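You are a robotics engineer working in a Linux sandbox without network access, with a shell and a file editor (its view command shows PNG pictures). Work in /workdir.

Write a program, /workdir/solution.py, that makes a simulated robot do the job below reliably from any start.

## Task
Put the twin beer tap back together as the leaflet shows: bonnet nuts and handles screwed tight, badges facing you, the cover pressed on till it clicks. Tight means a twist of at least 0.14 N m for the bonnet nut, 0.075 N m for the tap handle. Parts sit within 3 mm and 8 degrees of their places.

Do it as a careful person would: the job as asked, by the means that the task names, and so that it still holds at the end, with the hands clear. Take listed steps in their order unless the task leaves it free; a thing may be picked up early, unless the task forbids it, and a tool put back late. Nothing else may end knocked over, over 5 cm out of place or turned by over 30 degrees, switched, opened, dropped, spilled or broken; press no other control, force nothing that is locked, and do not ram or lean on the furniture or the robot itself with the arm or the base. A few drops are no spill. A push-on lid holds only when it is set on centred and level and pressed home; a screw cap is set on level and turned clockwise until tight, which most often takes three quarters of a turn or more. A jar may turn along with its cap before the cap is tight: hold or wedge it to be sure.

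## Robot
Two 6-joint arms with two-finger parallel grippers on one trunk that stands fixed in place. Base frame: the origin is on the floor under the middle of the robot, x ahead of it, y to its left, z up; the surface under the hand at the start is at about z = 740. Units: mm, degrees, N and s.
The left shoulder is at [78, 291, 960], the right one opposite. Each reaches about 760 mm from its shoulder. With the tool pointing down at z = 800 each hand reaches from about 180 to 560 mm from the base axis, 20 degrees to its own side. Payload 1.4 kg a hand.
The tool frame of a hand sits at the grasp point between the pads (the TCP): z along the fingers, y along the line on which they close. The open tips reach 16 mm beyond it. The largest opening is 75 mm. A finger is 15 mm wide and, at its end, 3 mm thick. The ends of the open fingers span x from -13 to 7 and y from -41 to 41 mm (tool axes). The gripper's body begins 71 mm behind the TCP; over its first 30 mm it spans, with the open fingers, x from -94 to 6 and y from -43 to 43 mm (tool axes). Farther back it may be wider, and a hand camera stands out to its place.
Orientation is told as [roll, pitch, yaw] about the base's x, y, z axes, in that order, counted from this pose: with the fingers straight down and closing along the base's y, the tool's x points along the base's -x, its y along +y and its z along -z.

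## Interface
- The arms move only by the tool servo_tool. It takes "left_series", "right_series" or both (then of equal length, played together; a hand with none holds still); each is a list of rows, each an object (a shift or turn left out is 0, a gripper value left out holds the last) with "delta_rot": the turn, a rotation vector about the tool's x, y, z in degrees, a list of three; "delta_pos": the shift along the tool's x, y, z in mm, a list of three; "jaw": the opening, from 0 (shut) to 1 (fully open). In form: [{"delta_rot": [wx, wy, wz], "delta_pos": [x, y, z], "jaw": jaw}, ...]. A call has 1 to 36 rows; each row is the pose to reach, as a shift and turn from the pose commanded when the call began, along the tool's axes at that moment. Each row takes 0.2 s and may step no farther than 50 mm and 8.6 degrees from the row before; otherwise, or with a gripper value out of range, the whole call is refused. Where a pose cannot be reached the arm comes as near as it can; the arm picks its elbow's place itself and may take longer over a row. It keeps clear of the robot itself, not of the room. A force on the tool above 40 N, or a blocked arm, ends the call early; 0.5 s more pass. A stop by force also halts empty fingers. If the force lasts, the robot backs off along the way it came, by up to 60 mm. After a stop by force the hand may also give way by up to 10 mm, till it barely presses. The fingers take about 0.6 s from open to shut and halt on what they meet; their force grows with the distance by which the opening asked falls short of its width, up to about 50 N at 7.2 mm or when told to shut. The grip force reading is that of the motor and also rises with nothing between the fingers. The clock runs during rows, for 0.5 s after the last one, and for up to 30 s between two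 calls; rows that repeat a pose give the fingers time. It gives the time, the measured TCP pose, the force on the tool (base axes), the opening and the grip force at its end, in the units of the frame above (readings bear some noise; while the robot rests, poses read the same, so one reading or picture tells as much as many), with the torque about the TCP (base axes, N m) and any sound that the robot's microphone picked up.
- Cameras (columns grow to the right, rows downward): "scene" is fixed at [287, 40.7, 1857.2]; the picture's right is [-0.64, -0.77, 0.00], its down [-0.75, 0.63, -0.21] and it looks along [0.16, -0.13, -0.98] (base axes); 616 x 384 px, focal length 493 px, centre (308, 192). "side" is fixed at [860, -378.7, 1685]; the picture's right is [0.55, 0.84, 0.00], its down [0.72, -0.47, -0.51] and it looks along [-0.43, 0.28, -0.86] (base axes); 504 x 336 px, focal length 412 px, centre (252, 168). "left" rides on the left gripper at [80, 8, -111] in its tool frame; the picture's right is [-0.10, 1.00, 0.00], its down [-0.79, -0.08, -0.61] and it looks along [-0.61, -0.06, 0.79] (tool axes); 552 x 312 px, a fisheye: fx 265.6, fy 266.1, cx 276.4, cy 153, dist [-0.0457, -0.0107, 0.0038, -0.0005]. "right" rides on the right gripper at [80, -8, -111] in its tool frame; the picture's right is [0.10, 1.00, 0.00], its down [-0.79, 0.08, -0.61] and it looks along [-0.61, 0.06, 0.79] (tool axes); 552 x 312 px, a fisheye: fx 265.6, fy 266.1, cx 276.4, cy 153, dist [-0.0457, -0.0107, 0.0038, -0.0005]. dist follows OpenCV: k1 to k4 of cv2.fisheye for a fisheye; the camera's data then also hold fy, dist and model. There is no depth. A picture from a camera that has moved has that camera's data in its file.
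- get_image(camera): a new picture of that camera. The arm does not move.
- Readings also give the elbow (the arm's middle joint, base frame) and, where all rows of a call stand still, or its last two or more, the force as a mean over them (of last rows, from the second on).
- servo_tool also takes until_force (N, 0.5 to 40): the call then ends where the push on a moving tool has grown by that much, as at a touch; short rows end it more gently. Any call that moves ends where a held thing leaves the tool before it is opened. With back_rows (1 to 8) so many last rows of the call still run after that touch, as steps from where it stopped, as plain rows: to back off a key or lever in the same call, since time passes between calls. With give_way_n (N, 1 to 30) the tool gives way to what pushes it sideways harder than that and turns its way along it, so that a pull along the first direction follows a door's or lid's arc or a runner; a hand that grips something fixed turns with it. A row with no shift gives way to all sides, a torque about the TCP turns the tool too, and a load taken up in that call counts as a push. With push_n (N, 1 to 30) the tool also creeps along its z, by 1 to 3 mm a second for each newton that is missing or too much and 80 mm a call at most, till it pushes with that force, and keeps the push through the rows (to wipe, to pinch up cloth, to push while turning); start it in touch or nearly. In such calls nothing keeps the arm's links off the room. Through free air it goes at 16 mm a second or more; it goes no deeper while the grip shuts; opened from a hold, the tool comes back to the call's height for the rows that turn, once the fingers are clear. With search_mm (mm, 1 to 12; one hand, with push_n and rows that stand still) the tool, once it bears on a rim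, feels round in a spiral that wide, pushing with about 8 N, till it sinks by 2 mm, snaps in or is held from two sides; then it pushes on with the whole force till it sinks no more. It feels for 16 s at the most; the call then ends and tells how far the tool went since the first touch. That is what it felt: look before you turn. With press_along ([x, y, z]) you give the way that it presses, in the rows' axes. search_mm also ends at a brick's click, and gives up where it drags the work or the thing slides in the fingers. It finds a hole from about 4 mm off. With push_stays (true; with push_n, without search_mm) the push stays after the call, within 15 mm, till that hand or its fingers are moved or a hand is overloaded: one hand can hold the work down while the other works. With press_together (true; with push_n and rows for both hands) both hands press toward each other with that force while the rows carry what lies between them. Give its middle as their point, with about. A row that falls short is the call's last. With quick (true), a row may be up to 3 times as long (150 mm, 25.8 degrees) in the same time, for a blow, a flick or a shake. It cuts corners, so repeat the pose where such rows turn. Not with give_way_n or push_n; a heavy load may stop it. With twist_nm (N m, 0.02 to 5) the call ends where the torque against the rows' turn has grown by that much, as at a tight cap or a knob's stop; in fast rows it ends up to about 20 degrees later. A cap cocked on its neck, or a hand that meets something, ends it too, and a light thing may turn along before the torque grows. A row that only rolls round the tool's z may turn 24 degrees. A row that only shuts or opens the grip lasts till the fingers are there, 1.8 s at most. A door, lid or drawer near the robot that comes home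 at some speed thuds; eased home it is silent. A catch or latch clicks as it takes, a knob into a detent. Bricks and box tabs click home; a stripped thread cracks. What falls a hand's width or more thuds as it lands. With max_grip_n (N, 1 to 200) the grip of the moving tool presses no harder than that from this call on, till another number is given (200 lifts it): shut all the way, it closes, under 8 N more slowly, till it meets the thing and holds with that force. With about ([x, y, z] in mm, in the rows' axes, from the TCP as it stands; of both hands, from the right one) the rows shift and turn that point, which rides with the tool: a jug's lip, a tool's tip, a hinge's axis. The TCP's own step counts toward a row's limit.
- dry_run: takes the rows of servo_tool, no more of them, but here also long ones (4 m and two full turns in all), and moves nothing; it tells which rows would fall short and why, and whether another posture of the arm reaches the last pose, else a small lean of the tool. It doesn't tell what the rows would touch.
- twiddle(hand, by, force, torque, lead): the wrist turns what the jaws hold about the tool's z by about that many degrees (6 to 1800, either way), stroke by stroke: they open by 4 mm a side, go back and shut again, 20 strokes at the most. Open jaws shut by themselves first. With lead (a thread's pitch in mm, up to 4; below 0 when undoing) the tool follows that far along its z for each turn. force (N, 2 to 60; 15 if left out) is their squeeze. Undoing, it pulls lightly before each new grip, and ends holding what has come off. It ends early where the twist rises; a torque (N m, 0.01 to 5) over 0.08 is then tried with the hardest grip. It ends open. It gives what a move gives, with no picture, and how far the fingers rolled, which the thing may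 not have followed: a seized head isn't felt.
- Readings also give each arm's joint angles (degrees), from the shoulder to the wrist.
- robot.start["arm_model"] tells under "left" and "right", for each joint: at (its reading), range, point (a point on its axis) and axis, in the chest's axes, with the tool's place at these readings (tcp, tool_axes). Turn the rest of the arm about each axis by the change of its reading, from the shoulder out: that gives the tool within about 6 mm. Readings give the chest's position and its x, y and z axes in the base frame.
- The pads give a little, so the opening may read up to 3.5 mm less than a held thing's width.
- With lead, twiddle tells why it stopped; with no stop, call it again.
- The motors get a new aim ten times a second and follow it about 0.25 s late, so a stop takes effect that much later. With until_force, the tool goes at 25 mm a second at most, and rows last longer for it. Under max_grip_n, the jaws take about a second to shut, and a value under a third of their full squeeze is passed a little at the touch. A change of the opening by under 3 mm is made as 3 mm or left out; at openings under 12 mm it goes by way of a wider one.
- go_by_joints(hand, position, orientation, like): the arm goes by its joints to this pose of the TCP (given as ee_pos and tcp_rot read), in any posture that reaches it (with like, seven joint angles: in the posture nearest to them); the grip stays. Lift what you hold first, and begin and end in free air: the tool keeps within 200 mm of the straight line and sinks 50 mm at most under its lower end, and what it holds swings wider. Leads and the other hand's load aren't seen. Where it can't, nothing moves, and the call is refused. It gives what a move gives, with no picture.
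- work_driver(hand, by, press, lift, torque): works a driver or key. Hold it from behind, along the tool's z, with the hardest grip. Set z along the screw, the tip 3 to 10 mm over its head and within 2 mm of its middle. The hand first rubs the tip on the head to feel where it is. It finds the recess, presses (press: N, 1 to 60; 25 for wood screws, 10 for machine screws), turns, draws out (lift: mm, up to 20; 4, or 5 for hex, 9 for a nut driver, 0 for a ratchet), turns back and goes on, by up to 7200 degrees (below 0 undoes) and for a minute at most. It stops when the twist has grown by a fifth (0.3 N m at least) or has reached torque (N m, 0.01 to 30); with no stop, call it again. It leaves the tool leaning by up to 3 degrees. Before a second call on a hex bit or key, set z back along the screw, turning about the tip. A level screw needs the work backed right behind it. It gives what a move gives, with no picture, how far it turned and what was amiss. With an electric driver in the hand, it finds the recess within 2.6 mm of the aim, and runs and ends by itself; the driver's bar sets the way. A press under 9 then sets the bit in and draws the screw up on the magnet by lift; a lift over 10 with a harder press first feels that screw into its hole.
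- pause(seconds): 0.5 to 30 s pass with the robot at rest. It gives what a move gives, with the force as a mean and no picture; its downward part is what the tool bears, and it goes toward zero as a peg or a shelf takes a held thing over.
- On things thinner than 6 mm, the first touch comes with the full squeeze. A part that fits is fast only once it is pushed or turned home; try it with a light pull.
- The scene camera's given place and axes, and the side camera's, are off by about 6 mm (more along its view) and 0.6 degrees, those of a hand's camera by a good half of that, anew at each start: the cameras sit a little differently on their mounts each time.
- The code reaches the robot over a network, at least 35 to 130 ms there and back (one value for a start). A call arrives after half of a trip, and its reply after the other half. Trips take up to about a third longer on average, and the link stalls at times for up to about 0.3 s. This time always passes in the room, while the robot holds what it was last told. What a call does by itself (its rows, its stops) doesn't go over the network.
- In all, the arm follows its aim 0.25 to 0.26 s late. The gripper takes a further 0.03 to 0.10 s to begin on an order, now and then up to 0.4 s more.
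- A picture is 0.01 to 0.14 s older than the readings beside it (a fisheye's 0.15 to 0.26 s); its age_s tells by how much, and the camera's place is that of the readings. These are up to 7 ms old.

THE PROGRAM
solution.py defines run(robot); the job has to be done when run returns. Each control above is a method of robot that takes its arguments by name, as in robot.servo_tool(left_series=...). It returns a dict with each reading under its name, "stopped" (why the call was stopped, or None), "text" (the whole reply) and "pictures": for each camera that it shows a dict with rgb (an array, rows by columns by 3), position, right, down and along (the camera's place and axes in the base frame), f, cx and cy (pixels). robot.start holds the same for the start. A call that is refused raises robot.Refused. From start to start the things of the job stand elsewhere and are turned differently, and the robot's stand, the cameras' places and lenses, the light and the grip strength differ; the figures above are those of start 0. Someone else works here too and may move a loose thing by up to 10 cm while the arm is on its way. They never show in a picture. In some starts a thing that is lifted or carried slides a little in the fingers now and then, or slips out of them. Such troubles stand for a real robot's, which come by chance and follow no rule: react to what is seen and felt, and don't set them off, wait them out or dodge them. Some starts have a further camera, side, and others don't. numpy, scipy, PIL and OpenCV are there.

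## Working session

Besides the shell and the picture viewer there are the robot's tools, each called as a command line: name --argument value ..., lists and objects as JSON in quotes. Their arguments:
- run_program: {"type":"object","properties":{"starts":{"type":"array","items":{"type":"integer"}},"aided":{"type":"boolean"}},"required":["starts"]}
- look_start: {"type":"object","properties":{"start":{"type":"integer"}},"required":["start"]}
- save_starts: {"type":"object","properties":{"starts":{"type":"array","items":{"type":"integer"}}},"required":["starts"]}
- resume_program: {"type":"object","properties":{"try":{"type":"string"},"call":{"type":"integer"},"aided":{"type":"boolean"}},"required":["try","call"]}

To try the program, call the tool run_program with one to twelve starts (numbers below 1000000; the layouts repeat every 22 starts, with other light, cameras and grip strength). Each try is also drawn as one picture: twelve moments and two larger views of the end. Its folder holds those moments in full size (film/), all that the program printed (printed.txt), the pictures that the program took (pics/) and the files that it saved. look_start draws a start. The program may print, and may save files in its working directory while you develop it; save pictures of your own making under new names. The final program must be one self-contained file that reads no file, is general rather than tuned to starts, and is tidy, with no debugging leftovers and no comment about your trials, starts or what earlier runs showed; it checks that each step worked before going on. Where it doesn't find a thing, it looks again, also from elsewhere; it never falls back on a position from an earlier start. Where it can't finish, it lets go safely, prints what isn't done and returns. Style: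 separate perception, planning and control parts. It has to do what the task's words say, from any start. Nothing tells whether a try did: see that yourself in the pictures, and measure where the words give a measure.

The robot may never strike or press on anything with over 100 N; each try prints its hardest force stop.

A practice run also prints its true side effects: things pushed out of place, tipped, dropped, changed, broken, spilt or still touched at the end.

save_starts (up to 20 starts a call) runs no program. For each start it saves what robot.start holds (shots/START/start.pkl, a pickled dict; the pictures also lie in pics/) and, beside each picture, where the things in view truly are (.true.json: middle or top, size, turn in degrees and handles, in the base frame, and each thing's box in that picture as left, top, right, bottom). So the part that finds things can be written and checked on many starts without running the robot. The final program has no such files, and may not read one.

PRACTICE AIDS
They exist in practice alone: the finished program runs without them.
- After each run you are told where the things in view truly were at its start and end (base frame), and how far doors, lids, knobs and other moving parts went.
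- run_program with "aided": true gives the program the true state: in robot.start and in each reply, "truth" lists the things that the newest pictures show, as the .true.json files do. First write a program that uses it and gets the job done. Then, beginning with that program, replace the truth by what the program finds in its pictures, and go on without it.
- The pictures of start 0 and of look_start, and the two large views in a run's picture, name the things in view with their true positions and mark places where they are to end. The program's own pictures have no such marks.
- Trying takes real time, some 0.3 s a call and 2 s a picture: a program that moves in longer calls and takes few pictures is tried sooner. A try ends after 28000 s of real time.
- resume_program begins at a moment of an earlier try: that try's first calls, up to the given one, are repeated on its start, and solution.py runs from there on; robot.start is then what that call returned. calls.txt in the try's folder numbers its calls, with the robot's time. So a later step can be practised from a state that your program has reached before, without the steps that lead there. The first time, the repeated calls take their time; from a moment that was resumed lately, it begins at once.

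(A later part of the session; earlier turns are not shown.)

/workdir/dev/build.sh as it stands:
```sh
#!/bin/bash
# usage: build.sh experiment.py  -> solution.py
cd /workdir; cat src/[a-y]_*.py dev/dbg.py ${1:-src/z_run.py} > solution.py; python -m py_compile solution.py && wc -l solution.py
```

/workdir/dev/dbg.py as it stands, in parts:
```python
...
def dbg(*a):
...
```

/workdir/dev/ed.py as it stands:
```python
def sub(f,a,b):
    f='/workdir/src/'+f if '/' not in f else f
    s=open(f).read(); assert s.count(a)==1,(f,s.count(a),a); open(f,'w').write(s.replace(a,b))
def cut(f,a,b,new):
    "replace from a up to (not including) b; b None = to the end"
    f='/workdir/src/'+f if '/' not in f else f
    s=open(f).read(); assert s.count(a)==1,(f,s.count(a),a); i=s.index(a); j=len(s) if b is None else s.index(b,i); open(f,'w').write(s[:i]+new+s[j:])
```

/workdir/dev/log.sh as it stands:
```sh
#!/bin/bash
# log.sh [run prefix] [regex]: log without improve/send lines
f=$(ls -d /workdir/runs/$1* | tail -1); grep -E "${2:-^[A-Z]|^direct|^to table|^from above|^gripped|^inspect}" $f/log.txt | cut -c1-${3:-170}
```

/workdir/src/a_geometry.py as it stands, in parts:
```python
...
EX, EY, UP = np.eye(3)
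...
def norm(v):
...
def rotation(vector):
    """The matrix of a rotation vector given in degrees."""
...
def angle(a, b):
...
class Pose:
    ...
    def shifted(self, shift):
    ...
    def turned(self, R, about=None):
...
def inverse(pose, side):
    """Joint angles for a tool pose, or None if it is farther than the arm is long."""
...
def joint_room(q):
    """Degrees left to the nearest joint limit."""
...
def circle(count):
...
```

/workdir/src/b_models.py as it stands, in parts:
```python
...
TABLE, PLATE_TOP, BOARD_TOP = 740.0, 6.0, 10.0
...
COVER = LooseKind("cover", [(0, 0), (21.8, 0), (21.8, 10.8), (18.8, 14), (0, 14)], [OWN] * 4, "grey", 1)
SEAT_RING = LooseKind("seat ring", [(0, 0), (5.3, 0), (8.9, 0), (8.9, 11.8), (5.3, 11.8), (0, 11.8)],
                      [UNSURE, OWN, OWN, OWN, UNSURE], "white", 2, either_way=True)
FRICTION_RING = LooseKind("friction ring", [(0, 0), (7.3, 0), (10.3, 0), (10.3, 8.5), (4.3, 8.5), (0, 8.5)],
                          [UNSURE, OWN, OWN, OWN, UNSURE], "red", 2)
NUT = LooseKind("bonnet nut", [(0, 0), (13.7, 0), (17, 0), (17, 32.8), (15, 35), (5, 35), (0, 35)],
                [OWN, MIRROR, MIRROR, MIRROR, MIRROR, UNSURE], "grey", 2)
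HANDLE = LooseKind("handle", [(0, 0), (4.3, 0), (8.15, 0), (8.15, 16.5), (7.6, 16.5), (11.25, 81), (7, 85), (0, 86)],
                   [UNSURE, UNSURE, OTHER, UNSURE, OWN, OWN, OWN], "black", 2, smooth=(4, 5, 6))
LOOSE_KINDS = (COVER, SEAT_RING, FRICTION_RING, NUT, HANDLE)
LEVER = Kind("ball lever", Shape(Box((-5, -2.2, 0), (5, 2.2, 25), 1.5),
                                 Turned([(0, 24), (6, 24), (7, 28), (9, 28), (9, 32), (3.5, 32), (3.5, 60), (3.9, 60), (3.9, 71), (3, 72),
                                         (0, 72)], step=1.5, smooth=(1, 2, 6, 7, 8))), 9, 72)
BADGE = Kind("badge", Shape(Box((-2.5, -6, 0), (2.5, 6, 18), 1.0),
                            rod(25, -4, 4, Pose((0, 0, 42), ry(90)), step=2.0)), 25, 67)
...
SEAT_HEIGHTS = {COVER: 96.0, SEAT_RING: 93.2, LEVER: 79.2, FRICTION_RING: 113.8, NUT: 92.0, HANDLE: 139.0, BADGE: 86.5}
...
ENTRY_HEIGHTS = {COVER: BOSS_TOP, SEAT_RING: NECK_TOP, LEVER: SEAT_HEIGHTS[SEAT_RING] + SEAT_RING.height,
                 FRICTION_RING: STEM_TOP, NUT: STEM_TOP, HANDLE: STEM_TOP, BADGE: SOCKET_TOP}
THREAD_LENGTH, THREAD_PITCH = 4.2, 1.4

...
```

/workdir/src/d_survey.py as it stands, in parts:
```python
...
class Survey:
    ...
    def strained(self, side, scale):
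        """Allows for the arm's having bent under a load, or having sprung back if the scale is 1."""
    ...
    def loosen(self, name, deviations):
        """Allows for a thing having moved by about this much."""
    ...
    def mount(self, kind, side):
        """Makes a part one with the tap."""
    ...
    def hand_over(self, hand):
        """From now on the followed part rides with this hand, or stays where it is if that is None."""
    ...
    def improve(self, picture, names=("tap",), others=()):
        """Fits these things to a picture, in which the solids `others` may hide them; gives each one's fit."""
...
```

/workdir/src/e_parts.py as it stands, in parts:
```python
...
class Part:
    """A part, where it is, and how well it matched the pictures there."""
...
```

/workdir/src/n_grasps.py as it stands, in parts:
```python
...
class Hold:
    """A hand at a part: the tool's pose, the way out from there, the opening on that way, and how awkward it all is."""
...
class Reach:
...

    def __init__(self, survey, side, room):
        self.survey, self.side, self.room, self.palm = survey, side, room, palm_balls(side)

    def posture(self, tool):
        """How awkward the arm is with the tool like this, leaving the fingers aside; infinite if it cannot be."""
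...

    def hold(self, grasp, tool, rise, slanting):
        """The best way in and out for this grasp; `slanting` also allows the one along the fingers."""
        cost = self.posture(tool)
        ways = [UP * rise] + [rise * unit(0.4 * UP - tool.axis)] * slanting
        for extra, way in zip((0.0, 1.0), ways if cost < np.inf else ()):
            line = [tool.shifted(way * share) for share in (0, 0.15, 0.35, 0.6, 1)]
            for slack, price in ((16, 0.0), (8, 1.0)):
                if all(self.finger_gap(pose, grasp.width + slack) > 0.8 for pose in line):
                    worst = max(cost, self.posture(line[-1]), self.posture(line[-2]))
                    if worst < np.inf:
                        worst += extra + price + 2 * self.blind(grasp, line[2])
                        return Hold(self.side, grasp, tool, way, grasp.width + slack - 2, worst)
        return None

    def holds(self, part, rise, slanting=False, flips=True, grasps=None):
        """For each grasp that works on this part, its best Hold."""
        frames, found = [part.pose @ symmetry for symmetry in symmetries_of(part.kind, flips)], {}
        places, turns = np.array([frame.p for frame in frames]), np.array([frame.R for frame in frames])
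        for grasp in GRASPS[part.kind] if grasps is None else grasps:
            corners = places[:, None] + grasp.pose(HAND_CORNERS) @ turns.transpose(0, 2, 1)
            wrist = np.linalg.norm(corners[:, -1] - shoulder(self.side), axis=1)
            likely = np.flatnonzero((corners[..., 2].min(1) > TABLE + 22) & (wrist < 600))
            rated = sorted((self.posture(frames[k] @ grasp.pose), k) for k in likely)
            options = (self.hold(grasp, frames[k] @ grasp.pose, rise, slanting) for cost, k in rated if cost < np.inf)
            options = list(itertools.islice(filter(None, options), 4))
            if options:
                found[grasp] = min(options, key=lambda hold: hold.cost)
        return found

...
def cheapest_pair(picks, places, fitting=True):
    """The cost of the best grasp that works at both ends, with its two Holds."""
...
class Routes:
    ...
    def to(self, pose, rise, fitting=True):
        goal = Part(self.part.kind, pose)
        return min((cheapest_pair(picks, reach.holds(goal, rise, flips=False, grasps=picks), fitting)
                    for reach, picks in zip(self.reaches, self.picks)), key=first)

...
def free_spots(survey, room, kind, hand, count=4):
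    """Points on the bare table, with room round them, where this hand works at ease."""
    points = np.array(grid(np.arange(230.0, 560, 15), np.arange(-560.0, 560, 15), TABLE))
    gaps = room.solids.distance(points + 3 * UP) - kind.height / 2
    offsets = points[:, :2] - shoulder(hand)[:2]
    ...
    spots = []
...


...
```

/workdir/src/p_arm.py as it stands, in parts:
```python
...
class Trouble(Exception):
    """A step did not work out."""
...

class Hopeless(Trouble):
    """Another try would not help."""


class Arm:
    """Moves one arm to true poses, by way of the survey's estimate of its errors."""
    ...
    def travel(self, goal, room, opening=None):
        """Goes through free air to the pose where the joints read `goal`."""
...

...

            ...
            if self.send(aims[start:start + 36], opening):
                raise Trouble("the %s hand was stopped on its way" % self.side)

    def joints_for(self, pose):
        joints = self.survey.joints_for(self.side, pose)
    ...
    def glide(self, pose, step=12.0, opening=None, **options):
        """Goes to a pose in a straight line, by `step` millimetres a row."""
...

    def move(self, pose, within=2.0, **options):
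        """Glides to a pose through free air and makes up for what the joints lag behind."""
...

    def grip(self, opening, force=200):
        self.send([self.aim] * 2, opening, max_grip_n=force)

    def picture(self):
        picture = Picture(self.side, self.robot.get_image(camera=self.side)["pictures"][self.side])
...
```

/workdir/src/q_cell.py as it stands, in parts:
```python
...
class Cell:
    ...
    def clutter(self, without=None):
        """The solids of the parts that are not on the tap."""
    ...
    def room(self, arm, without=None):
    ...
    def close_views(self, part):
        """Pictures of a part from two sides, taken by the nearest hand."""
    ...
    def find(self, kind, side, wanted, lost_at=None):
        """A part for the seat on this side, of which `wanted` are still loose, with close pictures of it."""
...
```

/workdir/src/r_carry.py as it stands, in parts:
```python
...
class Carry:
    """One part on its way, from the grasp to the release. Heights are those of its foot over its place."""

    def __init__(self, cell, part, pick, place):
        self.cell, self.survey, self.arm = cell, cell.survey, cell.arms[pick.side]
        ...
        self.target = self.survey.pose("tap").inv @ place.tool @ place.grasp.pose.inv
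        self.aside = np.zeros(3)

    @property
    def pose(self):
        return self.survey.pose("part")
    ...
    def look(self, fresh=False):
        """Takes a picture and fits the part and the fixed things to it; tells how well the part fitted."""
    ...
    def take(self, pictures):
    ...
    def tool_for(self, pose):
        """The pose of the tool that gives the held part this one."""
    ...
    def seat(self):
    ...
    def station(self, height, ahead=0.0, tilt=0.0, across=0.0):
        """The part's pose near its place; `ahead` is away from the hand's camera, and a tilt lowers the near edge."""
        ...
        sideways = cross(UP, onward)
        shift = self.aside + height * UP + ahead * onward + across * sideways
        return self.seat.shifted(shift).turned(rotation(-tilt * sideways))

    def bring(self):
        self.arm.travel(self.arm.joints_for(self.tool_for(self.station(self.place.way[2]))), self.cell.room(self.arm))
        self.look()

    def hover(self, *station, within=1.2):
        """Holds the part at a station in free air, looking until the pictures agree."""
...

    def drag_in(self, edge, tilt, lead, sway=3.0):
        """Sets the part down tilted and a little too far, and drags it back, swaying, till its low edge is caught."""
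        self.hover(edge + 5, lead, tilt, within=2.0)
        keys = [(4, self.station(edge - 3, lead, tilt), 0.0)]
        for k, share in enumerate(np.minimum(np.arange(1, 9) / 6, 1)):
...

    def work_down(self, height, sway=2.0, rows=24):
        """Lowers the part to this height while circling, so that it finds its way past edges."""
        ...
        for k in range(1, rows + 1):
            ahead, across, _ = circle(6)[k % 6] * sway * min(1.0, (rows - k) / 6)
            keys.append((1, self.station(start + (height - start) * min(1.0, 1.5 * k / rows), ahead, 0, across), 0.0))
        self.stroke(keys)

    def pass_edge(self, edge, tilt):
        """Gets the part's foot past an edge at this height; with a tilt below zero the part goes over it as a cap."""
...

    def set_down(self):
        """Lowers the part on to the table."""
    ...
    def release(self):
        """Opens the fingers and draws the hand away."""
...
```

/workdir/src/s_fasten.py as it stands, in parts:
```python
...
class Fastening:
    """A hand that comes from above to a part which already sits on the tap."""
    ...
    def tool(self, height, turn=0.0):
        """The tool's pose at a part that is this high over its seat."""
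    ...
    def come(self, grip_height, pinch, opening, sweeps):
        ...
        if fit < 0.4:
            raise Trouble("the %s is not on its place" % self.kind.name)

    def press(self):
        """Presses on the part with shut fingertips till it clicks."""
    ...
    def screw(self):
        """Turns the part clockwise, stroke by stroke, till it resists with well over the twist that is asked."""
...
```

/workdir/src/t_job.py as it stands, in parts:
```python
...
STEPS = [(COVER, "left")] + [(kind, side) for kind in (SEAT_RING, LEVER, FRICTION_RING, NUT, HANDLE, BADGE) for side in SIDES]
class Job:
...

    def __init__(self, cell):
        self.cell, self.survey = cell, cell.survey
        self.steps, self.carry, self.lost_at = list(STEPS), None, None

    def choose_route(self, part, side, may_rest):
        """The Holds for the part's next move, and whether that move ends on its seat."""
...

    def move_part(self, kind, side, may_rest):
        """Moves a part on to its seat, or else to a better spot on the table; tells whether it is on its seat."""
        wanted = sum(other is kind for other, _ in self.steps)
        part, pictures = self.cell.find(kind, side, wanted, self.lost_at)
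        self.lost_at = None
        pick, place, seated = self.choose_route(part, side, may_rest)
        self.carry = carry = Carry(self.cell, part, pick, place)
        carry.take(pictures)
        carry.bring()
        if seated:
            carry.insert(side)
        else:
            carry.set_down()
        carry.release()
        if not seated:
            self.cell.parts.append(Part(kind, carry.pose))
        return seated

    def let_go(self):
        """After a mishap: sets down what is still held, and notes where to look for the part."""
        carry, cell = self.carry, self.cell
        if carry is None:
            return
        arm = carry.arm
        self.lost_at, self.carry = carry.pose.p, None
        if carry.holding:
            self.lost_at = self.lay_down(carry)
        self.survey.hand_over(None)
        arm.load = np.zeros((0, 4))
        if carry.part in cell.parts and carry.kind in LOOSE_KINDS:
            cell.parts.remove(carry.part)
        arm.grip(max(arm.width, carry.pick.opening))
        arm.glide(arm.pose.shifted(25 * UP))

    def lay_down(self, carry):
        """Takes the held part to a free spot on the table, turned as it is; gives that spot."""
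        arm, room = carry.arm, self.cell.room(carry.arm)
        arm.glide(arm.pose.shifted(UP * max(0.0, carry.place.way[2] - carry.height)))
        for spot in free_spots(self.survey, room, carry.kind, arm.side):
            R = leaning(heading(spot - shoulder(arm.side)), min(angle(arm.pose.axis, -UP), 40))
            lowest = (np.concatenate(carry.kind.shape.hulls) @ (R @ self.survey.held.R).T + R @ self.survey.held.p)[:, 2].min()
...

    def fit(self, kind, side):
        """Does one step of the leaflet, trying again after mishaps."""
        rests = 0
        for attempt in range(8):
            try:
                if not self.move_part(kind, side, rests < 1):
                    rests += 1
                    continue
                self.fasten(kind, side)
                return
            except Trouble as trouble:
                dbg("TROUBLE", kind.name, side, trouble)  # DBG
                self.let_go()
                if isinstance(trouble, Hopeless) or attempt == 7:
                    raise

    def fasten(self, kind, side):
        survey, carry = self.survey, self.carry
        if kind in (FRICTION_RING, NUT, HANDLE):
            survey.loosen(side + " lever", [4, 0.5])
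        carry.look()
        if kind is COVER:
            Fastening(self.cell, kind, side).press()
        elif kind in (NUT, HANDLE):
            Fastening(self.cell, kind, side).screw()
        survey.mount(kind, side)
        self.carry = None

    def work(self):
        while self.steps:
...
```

```bash
cd /workdir/dev
python - <<'E'
from ed import *
cut('p_arm.py','    def move(self, pose','    def grip(','''    def measured_lag(self):
        return self.joints - inverse(self.aim, self.side)

    def move(self, pose, within=2.0):
        """Glides to a pose through free air and makes up for what the joints lag behind."""
        lag, miss = self.lag, np.inf
        for _ in range(3):
            stopped, before, miss = self.glide(pose), miss, norm(self.pose.p - pose.p)
            if stopped or miss > max(6.0, 0.7 * before):
                self.lag = lag
                self.glide(self.pose)
                raise Trouble("the %s hand met something" % self.side)
            self.lag = self.lag + (self.measured_lag() - self.lag) * (1.0 if miss > 5 else 0.5)
            if miss < within:
                break

''')
sub('p_arm.py','''                raise Trouble("the %s hand was stopped on its way" % self.side)
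''','''                raise Trouble("the %s hand was stopped on its way" % self.side)
        self.lag = self.measured_lag()
''')
sub('p_arm.py','''class Hopeless(''','''class Astray(Trouble):
    """The part that was let go over its seat is not on it."""


class Hopeless(''')
sub('b_models.py','THREAD_LENGTH, THREAD_PITCH','ENTRY_TILTS = {COVER: -5.0, SEAT_RING: 8.0, LEVER: 8.0}\nTHREAD_LENGTH, THREAD_PITCH')
# planner: room for the tilt
sub('n_grasps.py','''    def __init__(self, survey, side, room):
        self.survey, self.side, self.room, self.palm''','''    def __init__(self, survey, side, room):
        self.survey, self.side, self.room, self.palm''')
sub('n_grasps.py','''    def hold(self, grasp, tool, rise, slanting):
        """The best way in and out for this grasp; `slanting` also allows the one along the fingers."""
        cost = self.posture(tool)
''','''    def hold(self, grasp, tool, rise, slanting, tilt):
        """The best way in and out for this grasp; `slanting` also allows the one along the fingers."""
        cost = self.posture(tool)
        if tilt:
            cost = max(cost, self.posture(tool.shifted(10 * UP).turned(rotation(-1.3 * tilt * tool.R[:, 1]))))
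''')
sub('n_grasps.py','slanting=False, flips=True, grasps=None):\n        """For each grasp that works on this part, its best Hold."""','slanting=False, flips=True, grasps=None, tilt=0.0):\n        """For each grasp that works on this part, and leaves room to tilt it, the best Hold."""')
sub('n_grasps.py','grasp.pose, rise, slanting) for cost','grasp.pose, rise, slanting, tilt) for cost')
sub('n_grasps.py','''        goal = Part(self.part.kind, pose)
        return min((cheapest_pair(picks, reach.holds(goal, rise, flips=False, grasps=picks), fitting)''','''        goal, tilt = Part(self.part.kind, pose), ENTRY_TILTS.get(self.part.kind, 0.0) * fitting
        return min((cheapest_pair(picks, reach.holds(goal, rise, flips=False, grasps=picks, tilt=tilt), fitting)''')
sub('n_grasps.py','np.arange(230.0, 560, 15)','np.arange(270.0, 560, 15)')
sub('r_carry.py','''        self.arm.travel(self.arm.joints_for(self.tool_for(self.station(self.place.way[2]))), self.cell.room(self.arm))
        self.look()
''','''        self.arm.travel(self.arm.joints_for(self.tool_for(self.station(self.place.way[2]))), self.cell.room(self.arm))
        self.look()
''')
cut('r_carry.py','    def pass_edge(','    def set_down(','''    def pass_edge(self, edge):
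        """Gets the part's foot past an edge at this height, feeling for the way in ever farther from the likely place."""
        tilt = ENTRY_TILTS.get(self.kind)
        for ahead, across in self.FEELING:
            dbg("TRY edge", self.kind.name, ahead, across)  # DBG
            if tilt:
                self.drag_in(edge, tilt, 2.5 + ahead, across)
            else:
                self.hover(edge + 3, ahead, 0, across, within=1.0)
                self.work_down(edge - 5, 1.5, 18, ahead, across)
            if edge - 2.3 < self.height < edge - 0.8 or tilt and edge > 8 and self.height > edge - 2.3:
                self.work_down(max(edge - 7, -1), 1.5, 18)
            if self.height < edge - 2.3:
                return
            self.arm.glide(self.tool_for(self.station(edge + 8, ahead, 0, across)), step=3)
            self.survey.strained(self.arm.side, 1)
        raise Trouble("the %s does not go into its place" % self.kind.name)

    def lower(self, height, slack):
        """Works the part down till it is within `slack` of this height, or will go no farther."""
        for deeper, sway in ((1, 2), (4, 3), (7, 3), (7, 4)):
            dbg("TRY lower", self.kind.name, height, deeper)  # DBG
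            self.work_down(height - deeper, sway)
            if self.height < height + slack:
                break

    def insert(self, side):
        """Sets the part on its seat, or on the start of its thread."""
        kind, survey = self.kind, self.survey
        edge = ENTRY_HEIGHTS[kind] - SEAT_HEIGHTS[kind]
        if kind in (FRICTION_RING, NUT, HANDLE):
            self.lever, self.follow = side + " lever", 0.5 if kind is NUT else 1.0
        if kind is NUT:
            self.hover(edge - kind.height + 7)
            self.lower(edge - kind.height - 4, 3.0)
            self.follow = 0.0
            self.hover(THREAD_LENGTH + 6)
            self.lower(THREAD_LENGTH - 2, 3.0)
        else:
            self.pass_edge(edge)
            self.follow = 0.0
            if kind not in (COVER, SEAT_RING):
                self.lower({HANDLE: THREAD_LENGTH, FRICTION_RING: 2.0}.get(kind, 0.0), 2.5)

''')
sub('r_carry.py','''    def __init__(self, cell, part, pick, place):''','''    FEELING = [(0, 0), (0, 0), (1.2, 0), (-1.2, 0), (0, 1), (0, -1), (2.4, 0), (-2.4, 0), (1.2, 1), (-1.2, -1),
               (1.2, -1), (-1.2, 1), (3.6, 0), (-3.6, 0)]

    def __init__(self, cell, part, pick, place):''')
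sub('r_carry.py','''        self.aside = np.zeros(3)

    @property
    def pose''','''        self.lever, self.follow = None, 0.0

    @property
    def pose''')
sub('r_carry.py','''        shift = self.aside + height * UP + ahead * onward + across * sideways
''','''        shift = height * UP + ahead * onward + across * sideways
        if self.follow:
            shift[:2] += self.follow * (self.survey.pose(self.lever)((0, 0, LEVER.height)) - self.seat.p)[:2]
''')
sub('r_carry.py','''    def drag_in(self, edge, tilt, lead, sway=3.0):
        """Sets the part down tilted and a little too far, and drags it back, swaying, till its low edge is caught."""
        self.hover(edge + 5, lead, tilt, within=2.0)
        keys = [(4, self.station(edge - 3, lead, tilt), 0.0)]''','''    def drag_in(self, edge, tilt, lead, across, sway=3.0):
        """Sets the part down tilted and a little too far, and drags it back, swaying, till its low edge is caught."""
        self.hover(edge + 5, lead, tilt, across, within=2.0)
        keys = [(4, self.station(edge - 3, lead, tilt, across), 0.0)]''')
sub('r_carry.py','''    def work_down(self, height, sway=2.0, rows=24):''','''    def work_down(self, height, sway=2.0, rows=24, ahead=0.0, across=0.0):''')
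sub('r_carry.py','''            ahead, across, _ = circle(6)[k % 6] * sway * min(1.0, (rows - k) / 6)
            keys.append((1, self.station(start + (height - start) * min(1.0, 1.5 * k / rows), ahead, 0, across), 0.0))''','''            x, y, _ = circle(6)[k % 6] * sway * min(1.0, (rows - k) / 6)
            keys.append((1, self.station(start + (height - start) * min(1.0, 1.5 * k / rows), ahead + x, 0, across + y), 0.0))''')
sub('s_fasten.py','raise Trouble("the %s is not on its place"','raise Astray("the %s is not on its place"')
cut('t_job.py','    def move_part(','    def lay_down(','''    def move_part(self, kind, side, may_rest):
        """Moves a part on to its seat, or else to a better spot on the table; tells whether it is on its seat."""
        wanted = sum(other is kind for other, _ in self.steps)
        part, pictures = (self.askew, []) if self.askew else self.cell.find(kind, side, wanted, self.lost_at)
        self.lost_at = self.askew = None
        pick, place, seated = self.choose_route(part, side, may_rest)
        self.carry = carry = Carry(self.cell, part, pick, place)
        carry.take(pictures)
        carry.bring()
        if seated:
            carry.insert(side)
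        else:
            carry.set_down()
        carry.release()
        if not seated:
            self.cell.parts.append(Part(kind, carry.pose))
        return seated

    def check_seat(self, kind, side):
        """Makes sure that the part which was just let go sits on its seat, or on the start of its thread."""
        cell, survey, carry = self.cell, self.survey, self.carry
        if kind in (FRICTION_RING, NUT, HANDLE):
            survey.loosen(side + " lever", [3, 0.5])
        fit = carry.look()
        if fit < 0.5:
            pictures = cell.close_views(Part(kind, carry.pose))
            fit = max([fit] + [survey.improve(picture, ["part"], cell.clutter()).get("part", 0.0) for picture in pictures])
        if fit < 0.45:
            raise Astray("the %s is not on its place" % kind.name)
        if carry.height > self.TOO_HIGH[kind] or angle(carry.pose.axis, UP) > (15 if kind is LEVER else 9):
            self.askew = Part(kind, carry.pose)
            cell.parts.append(self.askew)
            raise Astray("the %s sits askew" % kind.name)

    def let_go(self):
        """After a mishap: sets down what is still held, frees the hands, and notes where to look for the part."""
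        carry, cell = self.carry, self.cell
        if carry:
            self.lost_at = self.lay_down(carry) if carry.holding else carry.pose.p
            if carry.part in cell.parts and carry.kind in LOOSE_KINDS:
                cell.parts.remove(carry.part)
        self.carry = None
        self.survey.hand_over(None)
        for arm in cell.arms.values():
            arm.load = np.zeros((0, 4))
            if arm.pose.p[2] < TABLE + 240:
                arm.grip(min(75.0, arm.width + 12 * (arm.reply[arm.side + "_finger_force"] > 5)))
                arm.glide(arm.pose.shifted(25 * UP))

''')
cut('t_job.py','    def fit(self','    def work(','''    def fit(self, kind, side):
        """Does one step of the leaflet, trying again after mishaps."""
        rests, seated = 0, False
        for tries_left in range(9, -1, -1):
            try:
                if not seated:
                    if not self.move_part(kind, side, rests < 1):
                        rests += 1
                        continue
                    self.check_seat(kind, side)
                    seated, self.carry = True, None
                if kind is COVER:
                    Fastening(self.cell, kind, side).press()
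                elif kind in (NUT, HANDLE):
                    Fastening(self.cell, kind, side).screw()
                self.survey.mount(kind, side)
                return
            except Trouble as trouble:
                dbg("TROUBLE", kind.name, side, trouble)  # DBG
                self.let_go()
                if seated and isinstance(trouble, Astray):
                    seated, self.lost_at = False, self.survey.pose("part").p
                if isinstance(trouble, Hopeless) or not tries_left:
                    raise
        raise Trouble("the %s could not be brought to its place" % kind.name)

''')
sub('t_job.py','''    def __init__(self, cell):
        self.cell, self.survey = cell, cell.survey
        self.steps, self.carry, self.lost_at = list(STEPS), None, None
''','''    TOO_HIGH = {COVER: 4.0, SEAT_RING: 3.0, LEVER: 3.0, FRICTION_RING: 5.0, NUT: 8.0, HANDLE: 9.0, BADGE: 3.0}

    def __init__(self, cell):
        self.cell, self.survey = cell, cell.survey
        self.steps, self.carry, self.lost_at, self.askew = list(STEPS), None, None, None
''')
E
./build.sh
```

```text
2498 solution.py
```

```bash
cd /workdir/dev && python - <<'E'
from ed import *
sub('t_job.py','''            arm.load = np.zeros((0, 4))
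            if arm.pose.p[2] < TABLE + 240:
                arm.grip(min(75.0, arm.width + 12 * (arm.reply[arm.side + "_finger_force"] > 5)))
                arm.glide(arm.pose.shifted(25 * UP))
''','''            arm.back_off()
''')
sub('p_arm.py','''    def picture(self):''','''    def back_off(self):
        """Lets go of whatever the fingers squeeze, and lifts a low hand a little."""
        self.load = np.zeros((0, 4))
        if self.reply[self.side + "_finger_force"] > 5:
            self.grip(self.width + 12)
        higher = self.pose.shifted(25 * UP)
        if higher.p[2] < TABLE + 260 and joint_room(self.survey.joints_for(self.side, higher)) > 0:
            self.glide(higher)

    def picture(self):''')
E
./build.sh
```

```text
2504 solution.py
```

run_program --starts '[2,6,9,13,14,17]' --aided true

```text
start 2: the program ran to its end; ended at 1472 s after 828 calls; force stops 0; side effects: none; picture: runs/050_start2/film.png
truly, at the start (base frame, mm): seat ring middle [296.0, -50.0, 746.0], turned -62.0 degrees; ball lever middle [599.0, 245.0, 788.0], turned -95.0 degrees; friction ring middle [359.0, 289.0, 744.0], turned -177.0 degrees; beer badge middle [592.0, 170.0, 783.0], turned -95.0 degrees; seat ring middle [327.0, 49.0, 746.0], turned 167.0 degrees; ball lever middle [464.0, -308.0, 788.0], turned -104.0 degrees; friction ring middle [401.0, 109.0, 744.0], turned -117.0 degrees; water badge middle [482.0, -236.0, 783.0], turned -104.0 degrees; bonnet nut middle [406.0, 371.0, 757.0], turned -97.0 degrees; tap handle middle [500.0, 196.0, 761.0], turned -106.0 degrees; bonnet nut middle [327.0, -313.0, 762.0], turned 86.0 degrees; tap handle middle [610.0, -159.0, 751.0], turned 173.0 degrees; manifold cover middle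 [392.0, -22.0, 747.0], turned 158.0 degrees; parts board middle [425.0, -299.0, 759.0], turned -104.0 degrees; parts board middle [559.0, 248.0, 759.0], turned -95.0 degrees
truly, at the end (base frame, mm): ball lever middle [457.0, 60.0, 855.0], turned -94.0 degrees; friction ring middle [457.0, 60.0, 858.0], turned 149.0 degrees; beer badge middle [532.0, 59.0, 861.0], turned -89.0 degrees; ball lever middle [457.0, -80.0, 855.0], turned -84.0 degrees; water badge middle [532.0, -80.0, 861.0], turned -90.0 degrees; bonnet nut middle [457.0, 60.0, 849.0], turned -137.0 degrees; tap handle middle [457.0, 60.0, 922.0], turned 142.0 degrees; bonnet nut middle [457.0, -80.0, 849.0], turned 172.0 degrees; tap handle middle [457.0, -80.0, 922.0], turned -79.0 degrees; manifold cover middle [532.0, -10.0, 843.0], turned 167.0 degrees; parts board middle [426.0, -299.0, 759.0], turned -103.0 degrees; parts board middle [559.0, 248.0, 759.0], turned -95.0 degrees

start 6: the program ran to its end; ended at 1209 s after 714 calls; force stops 0; side effects: none; picture: runs/050_start6/film.png
truly, at the start (base frame, mm): seat ring middle [456.0, 319.0, 756.0], turned 29.0 degrees; ball lever middle [463.0, 233.0, 788.0], turned -63.0 degrees; friction ring middle [384.0, -11.0, 744.0], turned 25.0 degrees; beer badge middle [497.0, 167.0, 783.0], turned -63.0 degrees; seat ring middle [436.0, -456.0, 746.0], turned 15.0 degrees; ball lever middle [587.0, -325.0, 788.0], turned -90.0 degrees; friction ring middle [473.0, -79.0, 744.0], turned 169.0 degrees; water badge middle [587.0, -250.0, 783.0], turned -90.0 degrees; bonnet nut middle [528.0, -33.0, 757.0], turned 47.0 degrees; tap handle middle [465.0, 132.0, 760.0], turned 98.0 degrees; bonnet nut middle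 [513.0, -179.0, 756.0], turned -8.0 degrees; tap handle middle [675.0, -304.0, 751.0], turned -157.0 degrees; manifold cover middle [364.0, -214.0, 747.0], turned -128.0 degrees; parts board middle [427.0, 215.0, 759.0], turned -63.0 degrees; parts board middle [547.0, -325.0, 759.0], turned -90.0 degrees
truly, at the end (base frame, mm): ball lever middle [557.0, 10.0, 855.0], turned -83.0 degrees; beer badge middle [497.0, 167.0, 783.0], turned -63.0 degrees; ball lever middle [557.0, -130.0, 855.0], turned -87.0 degrees; friction ring middle [557.0, -129.0, 858.0], turned 155.0 degrees; water badge middle [587.0, -250.0, 783.0], turned -90.0 degrees; bonnet nut middle [557.0, 10.0, 849.0], turned 46.0 degrees; tap handle middle [557.0, 10.0, 922.0], turned 136.0 degrees; bonnet nut middle [557.0, -130.0, 849.0], turned -133.0 degrees; tap handle middle [675.0, -304.0, 751.0], turned -157.0 degrees; manifold cover middle [632.0, -60.0, 843.0], turned -149.0 degrees; parts board middle [427.0, 215.0, 759.0], turned -63.0 degrees; parts board middle [547.0, -325.0, 759.0], turned -90.0 degrees
Stopped: no hand can take the handle from where it lies.
Not done: right handle, left badge, right badge.

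start 9: the program ran to its end; ended at 1581 s after 844 calls; force stops 0; side effects: none; picture: runs/050_start9/film.png
truly, at the start (base frame, mm): seat ring middle [361.0, 114.0, 756.0], turned -138.0 degrees; ball lever middle [456.0, 220.0, 788.0], turned -85.0 degrees; friction ring middle [472.0, 282.0, 754.0], turned 9.0 degrees; beer badge middle [462.0, 146.0, 783.0], turned -85.0 degrees; seat ring middle [391.0, -152.0, 746.0], turned 114.0 degrees; ball lever middle [537.0, -275.0, 788.0], turned -90.0 degrees; friction ring middle [653.0, -230.0, 744.0], turned 69.0 degrees; water badge middle [537.0, -200.0, 783.0], turned -90.0 degrees; bonnet nut middle [544.0, 221.0, 757.0], turned 155.0 degrees; tap handle middle [332.0, 355.0, 755.0], turned 43.0 degrees; bonnet nut middle [653.0, -327.0, 757.0], turned 28.0 degrees; tap handle middle [369.0, -221.0, 751.0], turned -159.0 degrees; manifold cover middle [385.0, 41.0, 747.0], turned -131.0 degrees; parts board middle [416.0, 217.0, 759.0], turned -85.0 degrees; parts board middle [497.0, -275.0, 759.0], turned -90.0 degrees
truly, at the end (base frame, mm): ball lever middle [507.0, 60.0, 855.0], turned -82.0 degrees; friction ring middle [507.0, 60.0, 858.0], turned -25.0 degrees; beer badge middle [580.0, 58.0, 861.0], turned -90.0 degrees; ball lever middle [508.0, -80.0, 855.0], turned -84.0 degrees; water badge middle [582.0, -81.0, 861.0], turned -91.0 degrees; bonnet nut middle [507.0, 60.0, 849.0], turned 126.0 degrees; tap handle middle [508.0, -80.0, 922.0], turned -124.0 degrees; bonnet nut middle [507.0, -80.0, 849.0], turned 48.0 degrees; tap handle middle [507.0, 60.0, 922.0], turned -141.0 degrees; manifold cover middle [582.0, -10.0, 843.0], turned -152.0 degrees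; parts board middle [416.0, 216.0, 759.0], turned -85.0 degrees; parts board middle [497.0, -275.0, 759.0], turned -90.0 degrees

start 13: the program ran to its end; ended at 897 s after 512 calls; force stops 0; side effects: none; picture: runs/050_start13/film.png
truly, at the start (base frame, mm): seat ring middle [482.0, -32.0, 746.0], turned 126.0 degrees; ball lever middle [544.0, 125.0, 788.0], turned -113.0 degrees; friction ring middle [351.0, -187.0, 744.0], turned 137.0 degrees; beer badge middle [514.0, 56.0, 783.0], turned -113.0 degrees; seat ring middle [437.0, -134.0, 746.0], turned 143.0 degrees; ball lever middle [537.0, -425.0, 788.0], turned -90.0 degrees; friction ring middle [437.0, -354.0, 754.0], turned 66.0 degrees; water badge middle [537.0, -350.0, 783.0], turned -90.0 degrees; bonnet nut middle [362.0, 87.0, 756.0], turned 65.0 degrees; tap handle middle [575.0, 69.0, 758.0], turned -69.0 degrees; bonnet nut middle [610.0, -527.0, 757.0], turned 54.0 degrees; tap handle middle [309.0, -219.0, 751.0], turned 69.0 degrees; manifold cover middle [333.0, -315.0, 747.0], turned 33.0 degrees; parts board middle [507.0, 140.0, 759.0], turned -113.0 degrees; parts board middle [497.0, -425.0, 759.0], turned -90.0 degrees
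truly, at the end (base frame, mm): ball lever middle [507.0, -90.0, 855.0], turned -89.0 degrees; beer badge middle [514.0, 56.0, 783.0], turned -113.0 degrees; ball lever middle [506.0, -231.0, 855.0], turned -90.0 degrees; water badge middle [537.0, -350.0, 783.0], turned -90.0 degrees; bonnet nut middle [507.0, -90.0, 849.0], turned 0.0 degrees; tap handle middle [697.0, -29.0, 751.0], turned 33.0 degrees; bonnet nut middle [507.0, -230.0, 849.0], turned 74.0 degrees; tap handle middle [309.0, -219.0, 751.0], turned 69.0 degrees; manifold cover middle [582.0, -160.0, 843.0], turned 23.0 degrees; parts board middle [497.0, -425.0, 759.0], turned -90.0 degrees; parts board middle [507.0, 140.0, 759.0], turned -113.0 degrees
Stopped: no hand can take the handle from where it lies.
Not done: left handle, right handle, left badge, right badge.

start 14: the program ran to its end; ended at 1279 s after 695 calls; force stops 0; side effects: none; picture: runs/050_start14/film.png
truly, at the start (base frame, mm): seat ring middle [431.0, 256.0, 750.0], turned -150.0 degrees; ball lever middle [466.0, 127.0, 788.0], turned -96.0 degrees; friction ring middle [545.0, 161.0, 744.0], turned -12.0 degrees; beer badge middle [458.0, 53.0, 783.0], turned -96.0 degrees; seat ring middle [320.0, -161.0, 746.0], turned 142.0 degrees; ball lever middle [487.0, -425.0, 788.0], turned -90.0 degrees; friction ring middle [550.0, -350.0, 744.0], turned 7.0 degrees; water badge middle [487.0, -350.0, 783.0], turned -90.0 degrees; bonnet nut middle [404.0, 292.0, 757.0], turned 10.0 degrees; tap handle middle [297.0, -1.0, 751.0], turned -10.0 degrees; bonnet nut middle [316.0, -259.0, 757.0], turned -87.0 degrees; tap handle middle [377.0, -507.0, 760.0], turned 82.0 degrees; manifold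 cover middle [231.0, -374.0, 747.0], turned 6.0 degrees; parts board middle [426.0, 132.0, 759.0], turned -96.0 degrees; parts board middle [447.0, -425.0, 759.0], turned -90.0 degrees
truly, at the end (base frame, mm): ball lever middle [458.0, -90.0, 855.0], turned -86.0 degrees; beer badge middle [532.0, -91.0, 861.0], turned -90.0 degrees; ball lever middle [457.0, -230.0, 855.0], turned -98.0 degrees; friction ring middle [458.0, -231.0, 858.0], turned 77.0 degrees; water badge middle [532.0, -231.0, 861.0], turned -90.0 degrees; bonnet nut middle [457.0, -90.0, 849.0], turned -175.0 degrees; tap handle middle [458.0, -90.0, 922.0], turned -147.0 degrees; bonnet nut middle [457.0, -230.0, 849.0], turned -107.0 degrees; tap handle middle [457.0, -230.0, 922.0], turned 173.0 degrees; manifold cover middle [532.0, -160.0, 843.0], turned -164.0 degrees; parts board middle [447.0, -425.0, 759.0], turned -90.0 degrees; parts board middle [426.0, 132.0, 759.0], turned -96.0 degrees

start 17: the program did not end by itself; ended at 47 s after 40 calls; force stops 0; side effects: none; picture: runs/050_start17/film.png
truly, at the start (base frame, mm): seat ring middle [464.0, -22.0, 746.0], turned -114.0 degrees; ball lever middle [488.0, 296.0, 788.0], turned -69.0 degrees; friction ring middle [434.0, -68.0, 744.0], turned -23.0 degrees; beer badge middle [515.0, 226.0, 783.0], turned -69.0 degrees; seat ring middle [548.0, 99.0, 752.0], turned 27.0 degrees; ball lever middle [535.0, -318.0, 788.0], turned -88.0 degrees; friction ring middle [543.0, -161.0, 744.0], turned 154.0 degrees; water badge middle [532.0, -243.0, 783.0], turned -88.0 degrees; bonnet nut middle [367.0, 176.0, 757.0], turned 100.0 degrees; tap handle middle [624.0, 202.0, 751.0], turned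 -23.0 degrees; bonnet nut middle [504.0, -428.0, 767.0], turned -10.0 degrees; tap handle middle [475.0, -292.0, 761.0], turned 63.0 degrees; manifold cover middle [367.0, -46.0, 747.0], turned -139.0 degrees; parts board middle [450.0, 281.0, 759.0], turned -69.0 degrees; parts board middle [495.0, -319.0, 759.0], turned -88.0 degrees
truly, at the end (base frame, mm): seat ring middle [464.0, -22.0, 746.0], turned -114.0 degrees; ball lever middle [488.0, 296.0, 788.0], turned -69.0 degrees; friction ring middle [434.0, -68.0, 744.0], turned -23.0 degrees; beer badge middle [515.0, 226.0, 783.0], turned -69.0 degrees; seat ring middle [548.0, 99.0, 752.0], turned 27.0 degrees; ball lever middle [535.0, -318.0, 788.0], turned -88.0 degrees; friction ring middle [543.0, -161.0, 744.0], turned 154.0 degrees; water badge middle [532.0, -243.0, 783.0], turned -88.0 degrees; bonnet nut middle [367.0, 176.0, 757.0], turned 100.0 degrees; tap handle middle [624.0, 202.0, 751.0], turned -23.0 degrees; bonnet nut middle [504.0, -428.0, 767.0], turned -10.0 degrees; tap handle middle [475.0, -292.0, 761.0], turned 63.0 degrees; manifold cover middle [367.0, -46.0, 747.0], turned -139.0 degrees; parts board middle [450.0, 281.0, 759.0], turned -69.0 degrees; parts board middle [495.0, -319.0, 759.0], turned -88.0 degrees
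```

```bash
cd /workdir; free -m; cat /sys/fs/cgroup/memory.max /sys/fs/cgroup/memory.peak /sys/fs/cgroup/memory.events 2>/dev/null; ls runs/050_start17; tail -3 runs/050_start17/log.txt | cut -c1-200; cat runs/050_start17/printed.txt | tail; tail -2 runs/050_start17/calls.txt; for s in 2 6 9 13 14; do echo "== $s"; dev/log.sh 050_start$s '^TROUBLE|^SLID|^to table|CHECKPOINT 0' ; grep -c "^TRY edge" runs/050_start$s/log.txt; done
```

```text
               total        used        free      shared  buff/cache   available
Mem:            3984         340        3589          13         279        3644
Swap:              0           0           0
calls.txt
film
film.png
log.txt
pics
printed.txt
solution.py
improve right doubt 2.2 ['tap', 'left board', 'right board'] [[313.0, 502.0], [60.0, 94.0], [34.0, 74.0]]
improve right doubt 2.5 ['tap', 'left board', 'right board'] [[309.0, 504.0], [53.0, 83.0], [4.0, 6.0]]
improve right doubt 1.5 ['tap', 'left board', 'right board'] [[182.0, 310.0], [21.0, 36.0], [100.0, 159.0]]
39 43.2 s get_image
40 47.2 s servo_tool
== 2
SLID
TROUBLE bonnet nut right the right hand met something
SLID
SLID
SLID
SLID
SLID
SLID
CHECKPOINT 0 call 827 real 1160 cpu 154
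19
== 6
TROUBLE seat ring right the seat ring is no longer where it was
SLID
to table 3.0
TROUBLE bonnet nut right the right hand was stopped on its way
to table inf
TROUBLE handle right no hand can take the handle from where it lies
to table inf
TROUBLE handle right no hand can take the handle from where it lies
to table inf
TROUBLE handle right no hand can take the handle from where it lies
to table inf
TROUBLE handle right no hand can take the handle from where it lies
to table inf
TROUBLE handle right no hand can take the handle from where it lies
to table inf
TROUBLE handle right no hand can take the handle from where it lies
to table inf
TROUBLE handle right no hand can take the handle from where it lies
to table inf
TROUBLE handle right no hand can take the handle from where it lies
to table inf
TROUBLE handle right no hand can take the handle from where it lies
to table inf
TROUBLE handle right no hand can take the handle from where it lies
11
== 9
SLID
SLID
SLID
SLID
CHECKPOINT 0 call 843 real 1156 cpu 167
18
== 13
SLID
SLID
SLID
SLID
TROUBLE handle left the left hand was stopped on its way
to table inf
TROUBLE handle left no hand can take the handle from where it lies
to table inf
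TROUBLE handle left no hand can take the handle from where it lies
to table inf
TROUBLE handle left no hand can take the handle from where it lies
to table inf
TROUBLE handle left no hand can take the handle from where it lies
to table inf
TROUBLE handle left no hand can take the handle from where it lies
to table inf
TROUBLE handle left no hand can take the handle from where it lies
to table inf
TROUBLE handle left no hand can take the handle from where it lies
to table inf
TROUBLE handle left no hand can take the handle from where it lies
to table inf
TROUBLE handle left no hand can take the handle from where it lies
8
== 14
SLID
CHECKPOINT 0 call 694 real 981 cpu 131
16
```

View /workdir/runs/050_start9/film.png

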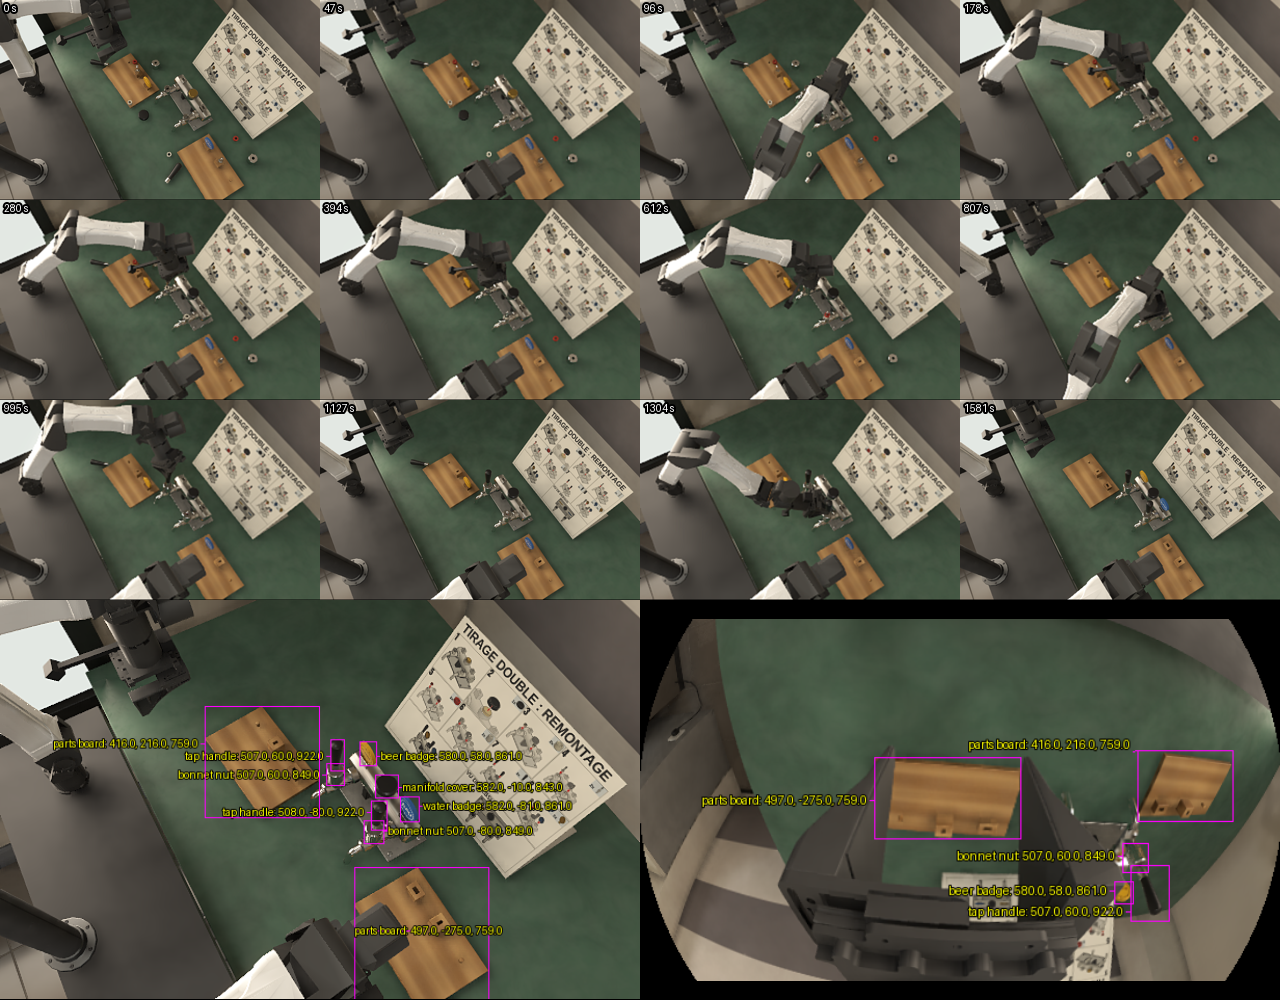

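```bash
cd /workdir && cat > dev/step.sh <<'E'
#!/bin/bash
# step.sh run 'handle left' [regex]
awk -v s="STEP $2" 'index($0,"STEP")==1{on=index($0,s)==1} on' $(ls -d /workdir/runs/$1* | tail -1)/log.txt | grep -E "${3:-^[A-Z]|^direct|^to table|^from above|^gripped|^inspect}" | grep -v ^CHECK | sed -E "s/^(T [0-9]+) [a-z ]{5,6} /\1 /; s/, /,/g; s/\('lev',/(/; s/0000[0-9]+//g" | cut -c1-${4:-150}
E
chmod +x dev/step.sh; dev/step.sh 050_start9 badge; dev/step.sh 050_start14 badge '^T |TRY' | tail -22
```

```text
STEP badge left
direct 1.46 ('left',35.531347762964664,35.531347762964664)
T 138 - fit 0.77 off [-120.1,85.7,-76.4] tilt 0 F [0,0,2] true -76.5 t0 e-t [3,3,1]
T 139 - fit 0.72 off [-120.2,85.1,-76.1] tilt 1 F [1,-1,2] true -76.5 t1 e-t [2,4,0]
gripped 48.3 50
T 140 H fit 0.70 off [-118.8,84.7,-35.6] tilt 2 F [0,-1,-3] true -35.5 t1 e-t [5,3,-1]
T 141 H fit 0.74 off [-1.9,3.6,32.7] tilt 0 F [-10,3,-2] true 33.5 t2 e-t [5,2,-1]
TRY edge badge 0 0
T 142 H fit 0.72 off [-1.3,0.5,18.7] tilt 0 F [-4,2,0] true 19.5 t2 e-t [5,2,-1]
T 143 H fit 0.73 off [0.0,-0.7,18.6] tilt 0 F [-1,0,0] true 19.5 t2 e-t [5,2,0]
T 144 H fit 0.75 off [0.9,-1.0,9.1] tilt 0 F [2,0,1] true 9.5 t2 e-t [5,2,-1]
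TRY lower badge 0.0 1
T 145 H fit 0.77 off [1.6,-1.2,-0.2] tilt 0 F [-7,2,0] true 0.5 t2 e-t [6,2,-1]
T 146 - fit 0.78 off [1.3,-1.3,-0.3] tilt 4 F [0,0,-3] true -1.5 t7 e-t [5,1,-1]
STEP badge right
direct 1.46 ('right',35.531347762964664,35.531347762964664)
T 147 - fit 0.70 off [-43.4,-119.7,-76.6] tilt 2 F [5,-1,-1] true -76.5 t0 e-t [4,3,0]
T 148 - fit 0.68 off [-43.7,-119.1,-76.2] tilt 2 F [-2,0,1] true -76.5 t1 e-t [4,2,0]
gripped 47.9 50
T 149 H fit 0.78 off [-43.8,-118.8,-35.8] tilt 2 F [1,0,-2] true -35.5 t2 e-t [6,3,-1]
T 150 H fit 0.74 off [-0.8,-0.5,30.1] tilt 1 F [-7,-2,-1] true 31.5 t0 e-t [6,4,-1]
TRY edge badge 0 0
T 151 H fit 0.74 off [0.8,-0.0,19.0] tilt 0 F [-5,-2,0] true 19.5 t1 e-t [6,3,-1]
T 152 H fit 0.74 off [1.4,0.0,13.7] tilt 1 F [-1,-1,0] true 14.5 t1 e-t [5,3,-1]
T 153 H fit 0.76 off [1.7,0.5,10.0] tilt 1 F [-2,-1,-1] true 10.5 t2 e-t [5,4,-1]
TRY lower badge 0.0 1
T 154 H fit 0.79 off [2.3,0.8,1.2] tilt 1 F [-10,-2,-1] true 1.5 t2 e-t [6,3,-1]
T 155 - fit 0.74 off [1.4,1.0,-0.2] tilt 1 F [2,0,-2] true -0.5 t3 e-t [5,3,-1]
T 132 - fit 0.73 off [-73.9,142.9,-76.4] tilt 1 F [-5,-3,0] true -76.5 t0 e-t [-2,-2,1]
T 133 - fit 0.72 off [-73.8,142.9,-76.4] tilt 1 F [-2,-1,1] true -76.5 t0 e-t [-2,-2,1]
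T 134 H fit 0.71 off [-72.4,143.2,-39.0] tilt 2 F [1,0,-3] true -37.5 t1 e-t [1,-1,-2]
T 135 H fit 0.73 off [-0.7,1.1,31.7] tilt 0 F [-2,0,-2] true 33.5 t2 e-t [1,-1,-1]
TRY edge badge 0 0
T 136 H fit 0.75 off [-1.9,0.5,19.4] tilt 0 F [3,0,2] true 21.5 t1 e-t [1,-1,-2]
T 137 H fit 0.75 off [-0.2,0.4,20.4] tilt 0 F [-6,-1,-1] true 22.5 t2 e-t [1,0,-2]
T 138 H fit 0.73 off [1.1,0.3,8.0] tilt 0 F [0,1,-2] true 9.5 t2 e-t [1,0,-2]
TRY lower badge 0.0 1
T 139 H fit 0.77 off [2.0,0.3,-1.3] tilt 0 F [2,1,1] true 0.5 t2 e-t [1,0,-2]
T 140 - fit 0.76 off [2.2,0.2,-1.0] tilt 1 F [-4,0,-1] true 0.5 t0 e-t [0,-1,-2]
T 141 - fit 0.73 off [-44.0,-119.6,-76.5] tilt 2 F [6,-3,-1] true -76.5 t0 e-t [-1,-2,1]
T 142 - fit 0.76 off [-43.9,-119.2,-76.4] tilt 2 F [-2,0,2] true -76.5 t0 e-t [-1,-2,1]
T 143 H fit 0.72 off [-43.5,-118.8,-35.9] tilt 2 F [0,0,-3] true -34.5 t1 e-t [1,-1,-1]
T 144 H fit 0.72 off [-1.1,1.6,32.1] tilt 0 F [0,0,1] true 33.5 t1 e-t [1,0,-2]
TRY edge badge 0 0
T 145 H fit 0.72 off [-0.1,0.4,19.9] tilt 0 F [-4,1,-1] true 21.5 t1 e-t [1,0,-1]
T 146 H fit 0.72 off [2.0,-1.7,14.9] tilt 1 F [-2,0,6] true 16.5 t2 e-t [1,-1,-1]
T 147 H fit 0.76 off [1.5,0.2,7.1] tilt 0 F [-1,1,-1] true 8.5 t1 e-t [1,-1,-1]
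TRY lower badge 0.0 1
T 148 H fit 0.77 off [2.2,0.3,-0.4] tilt 0 F [-4,0,0] true 0.5 t1 e-t [1,0,-1]
T 149 - fit 0.75 off [3.1,0.2,-0.0] tilt 3 F [-1,0,-2] true 0.5 t0 e-t [0,-1,-1]
```

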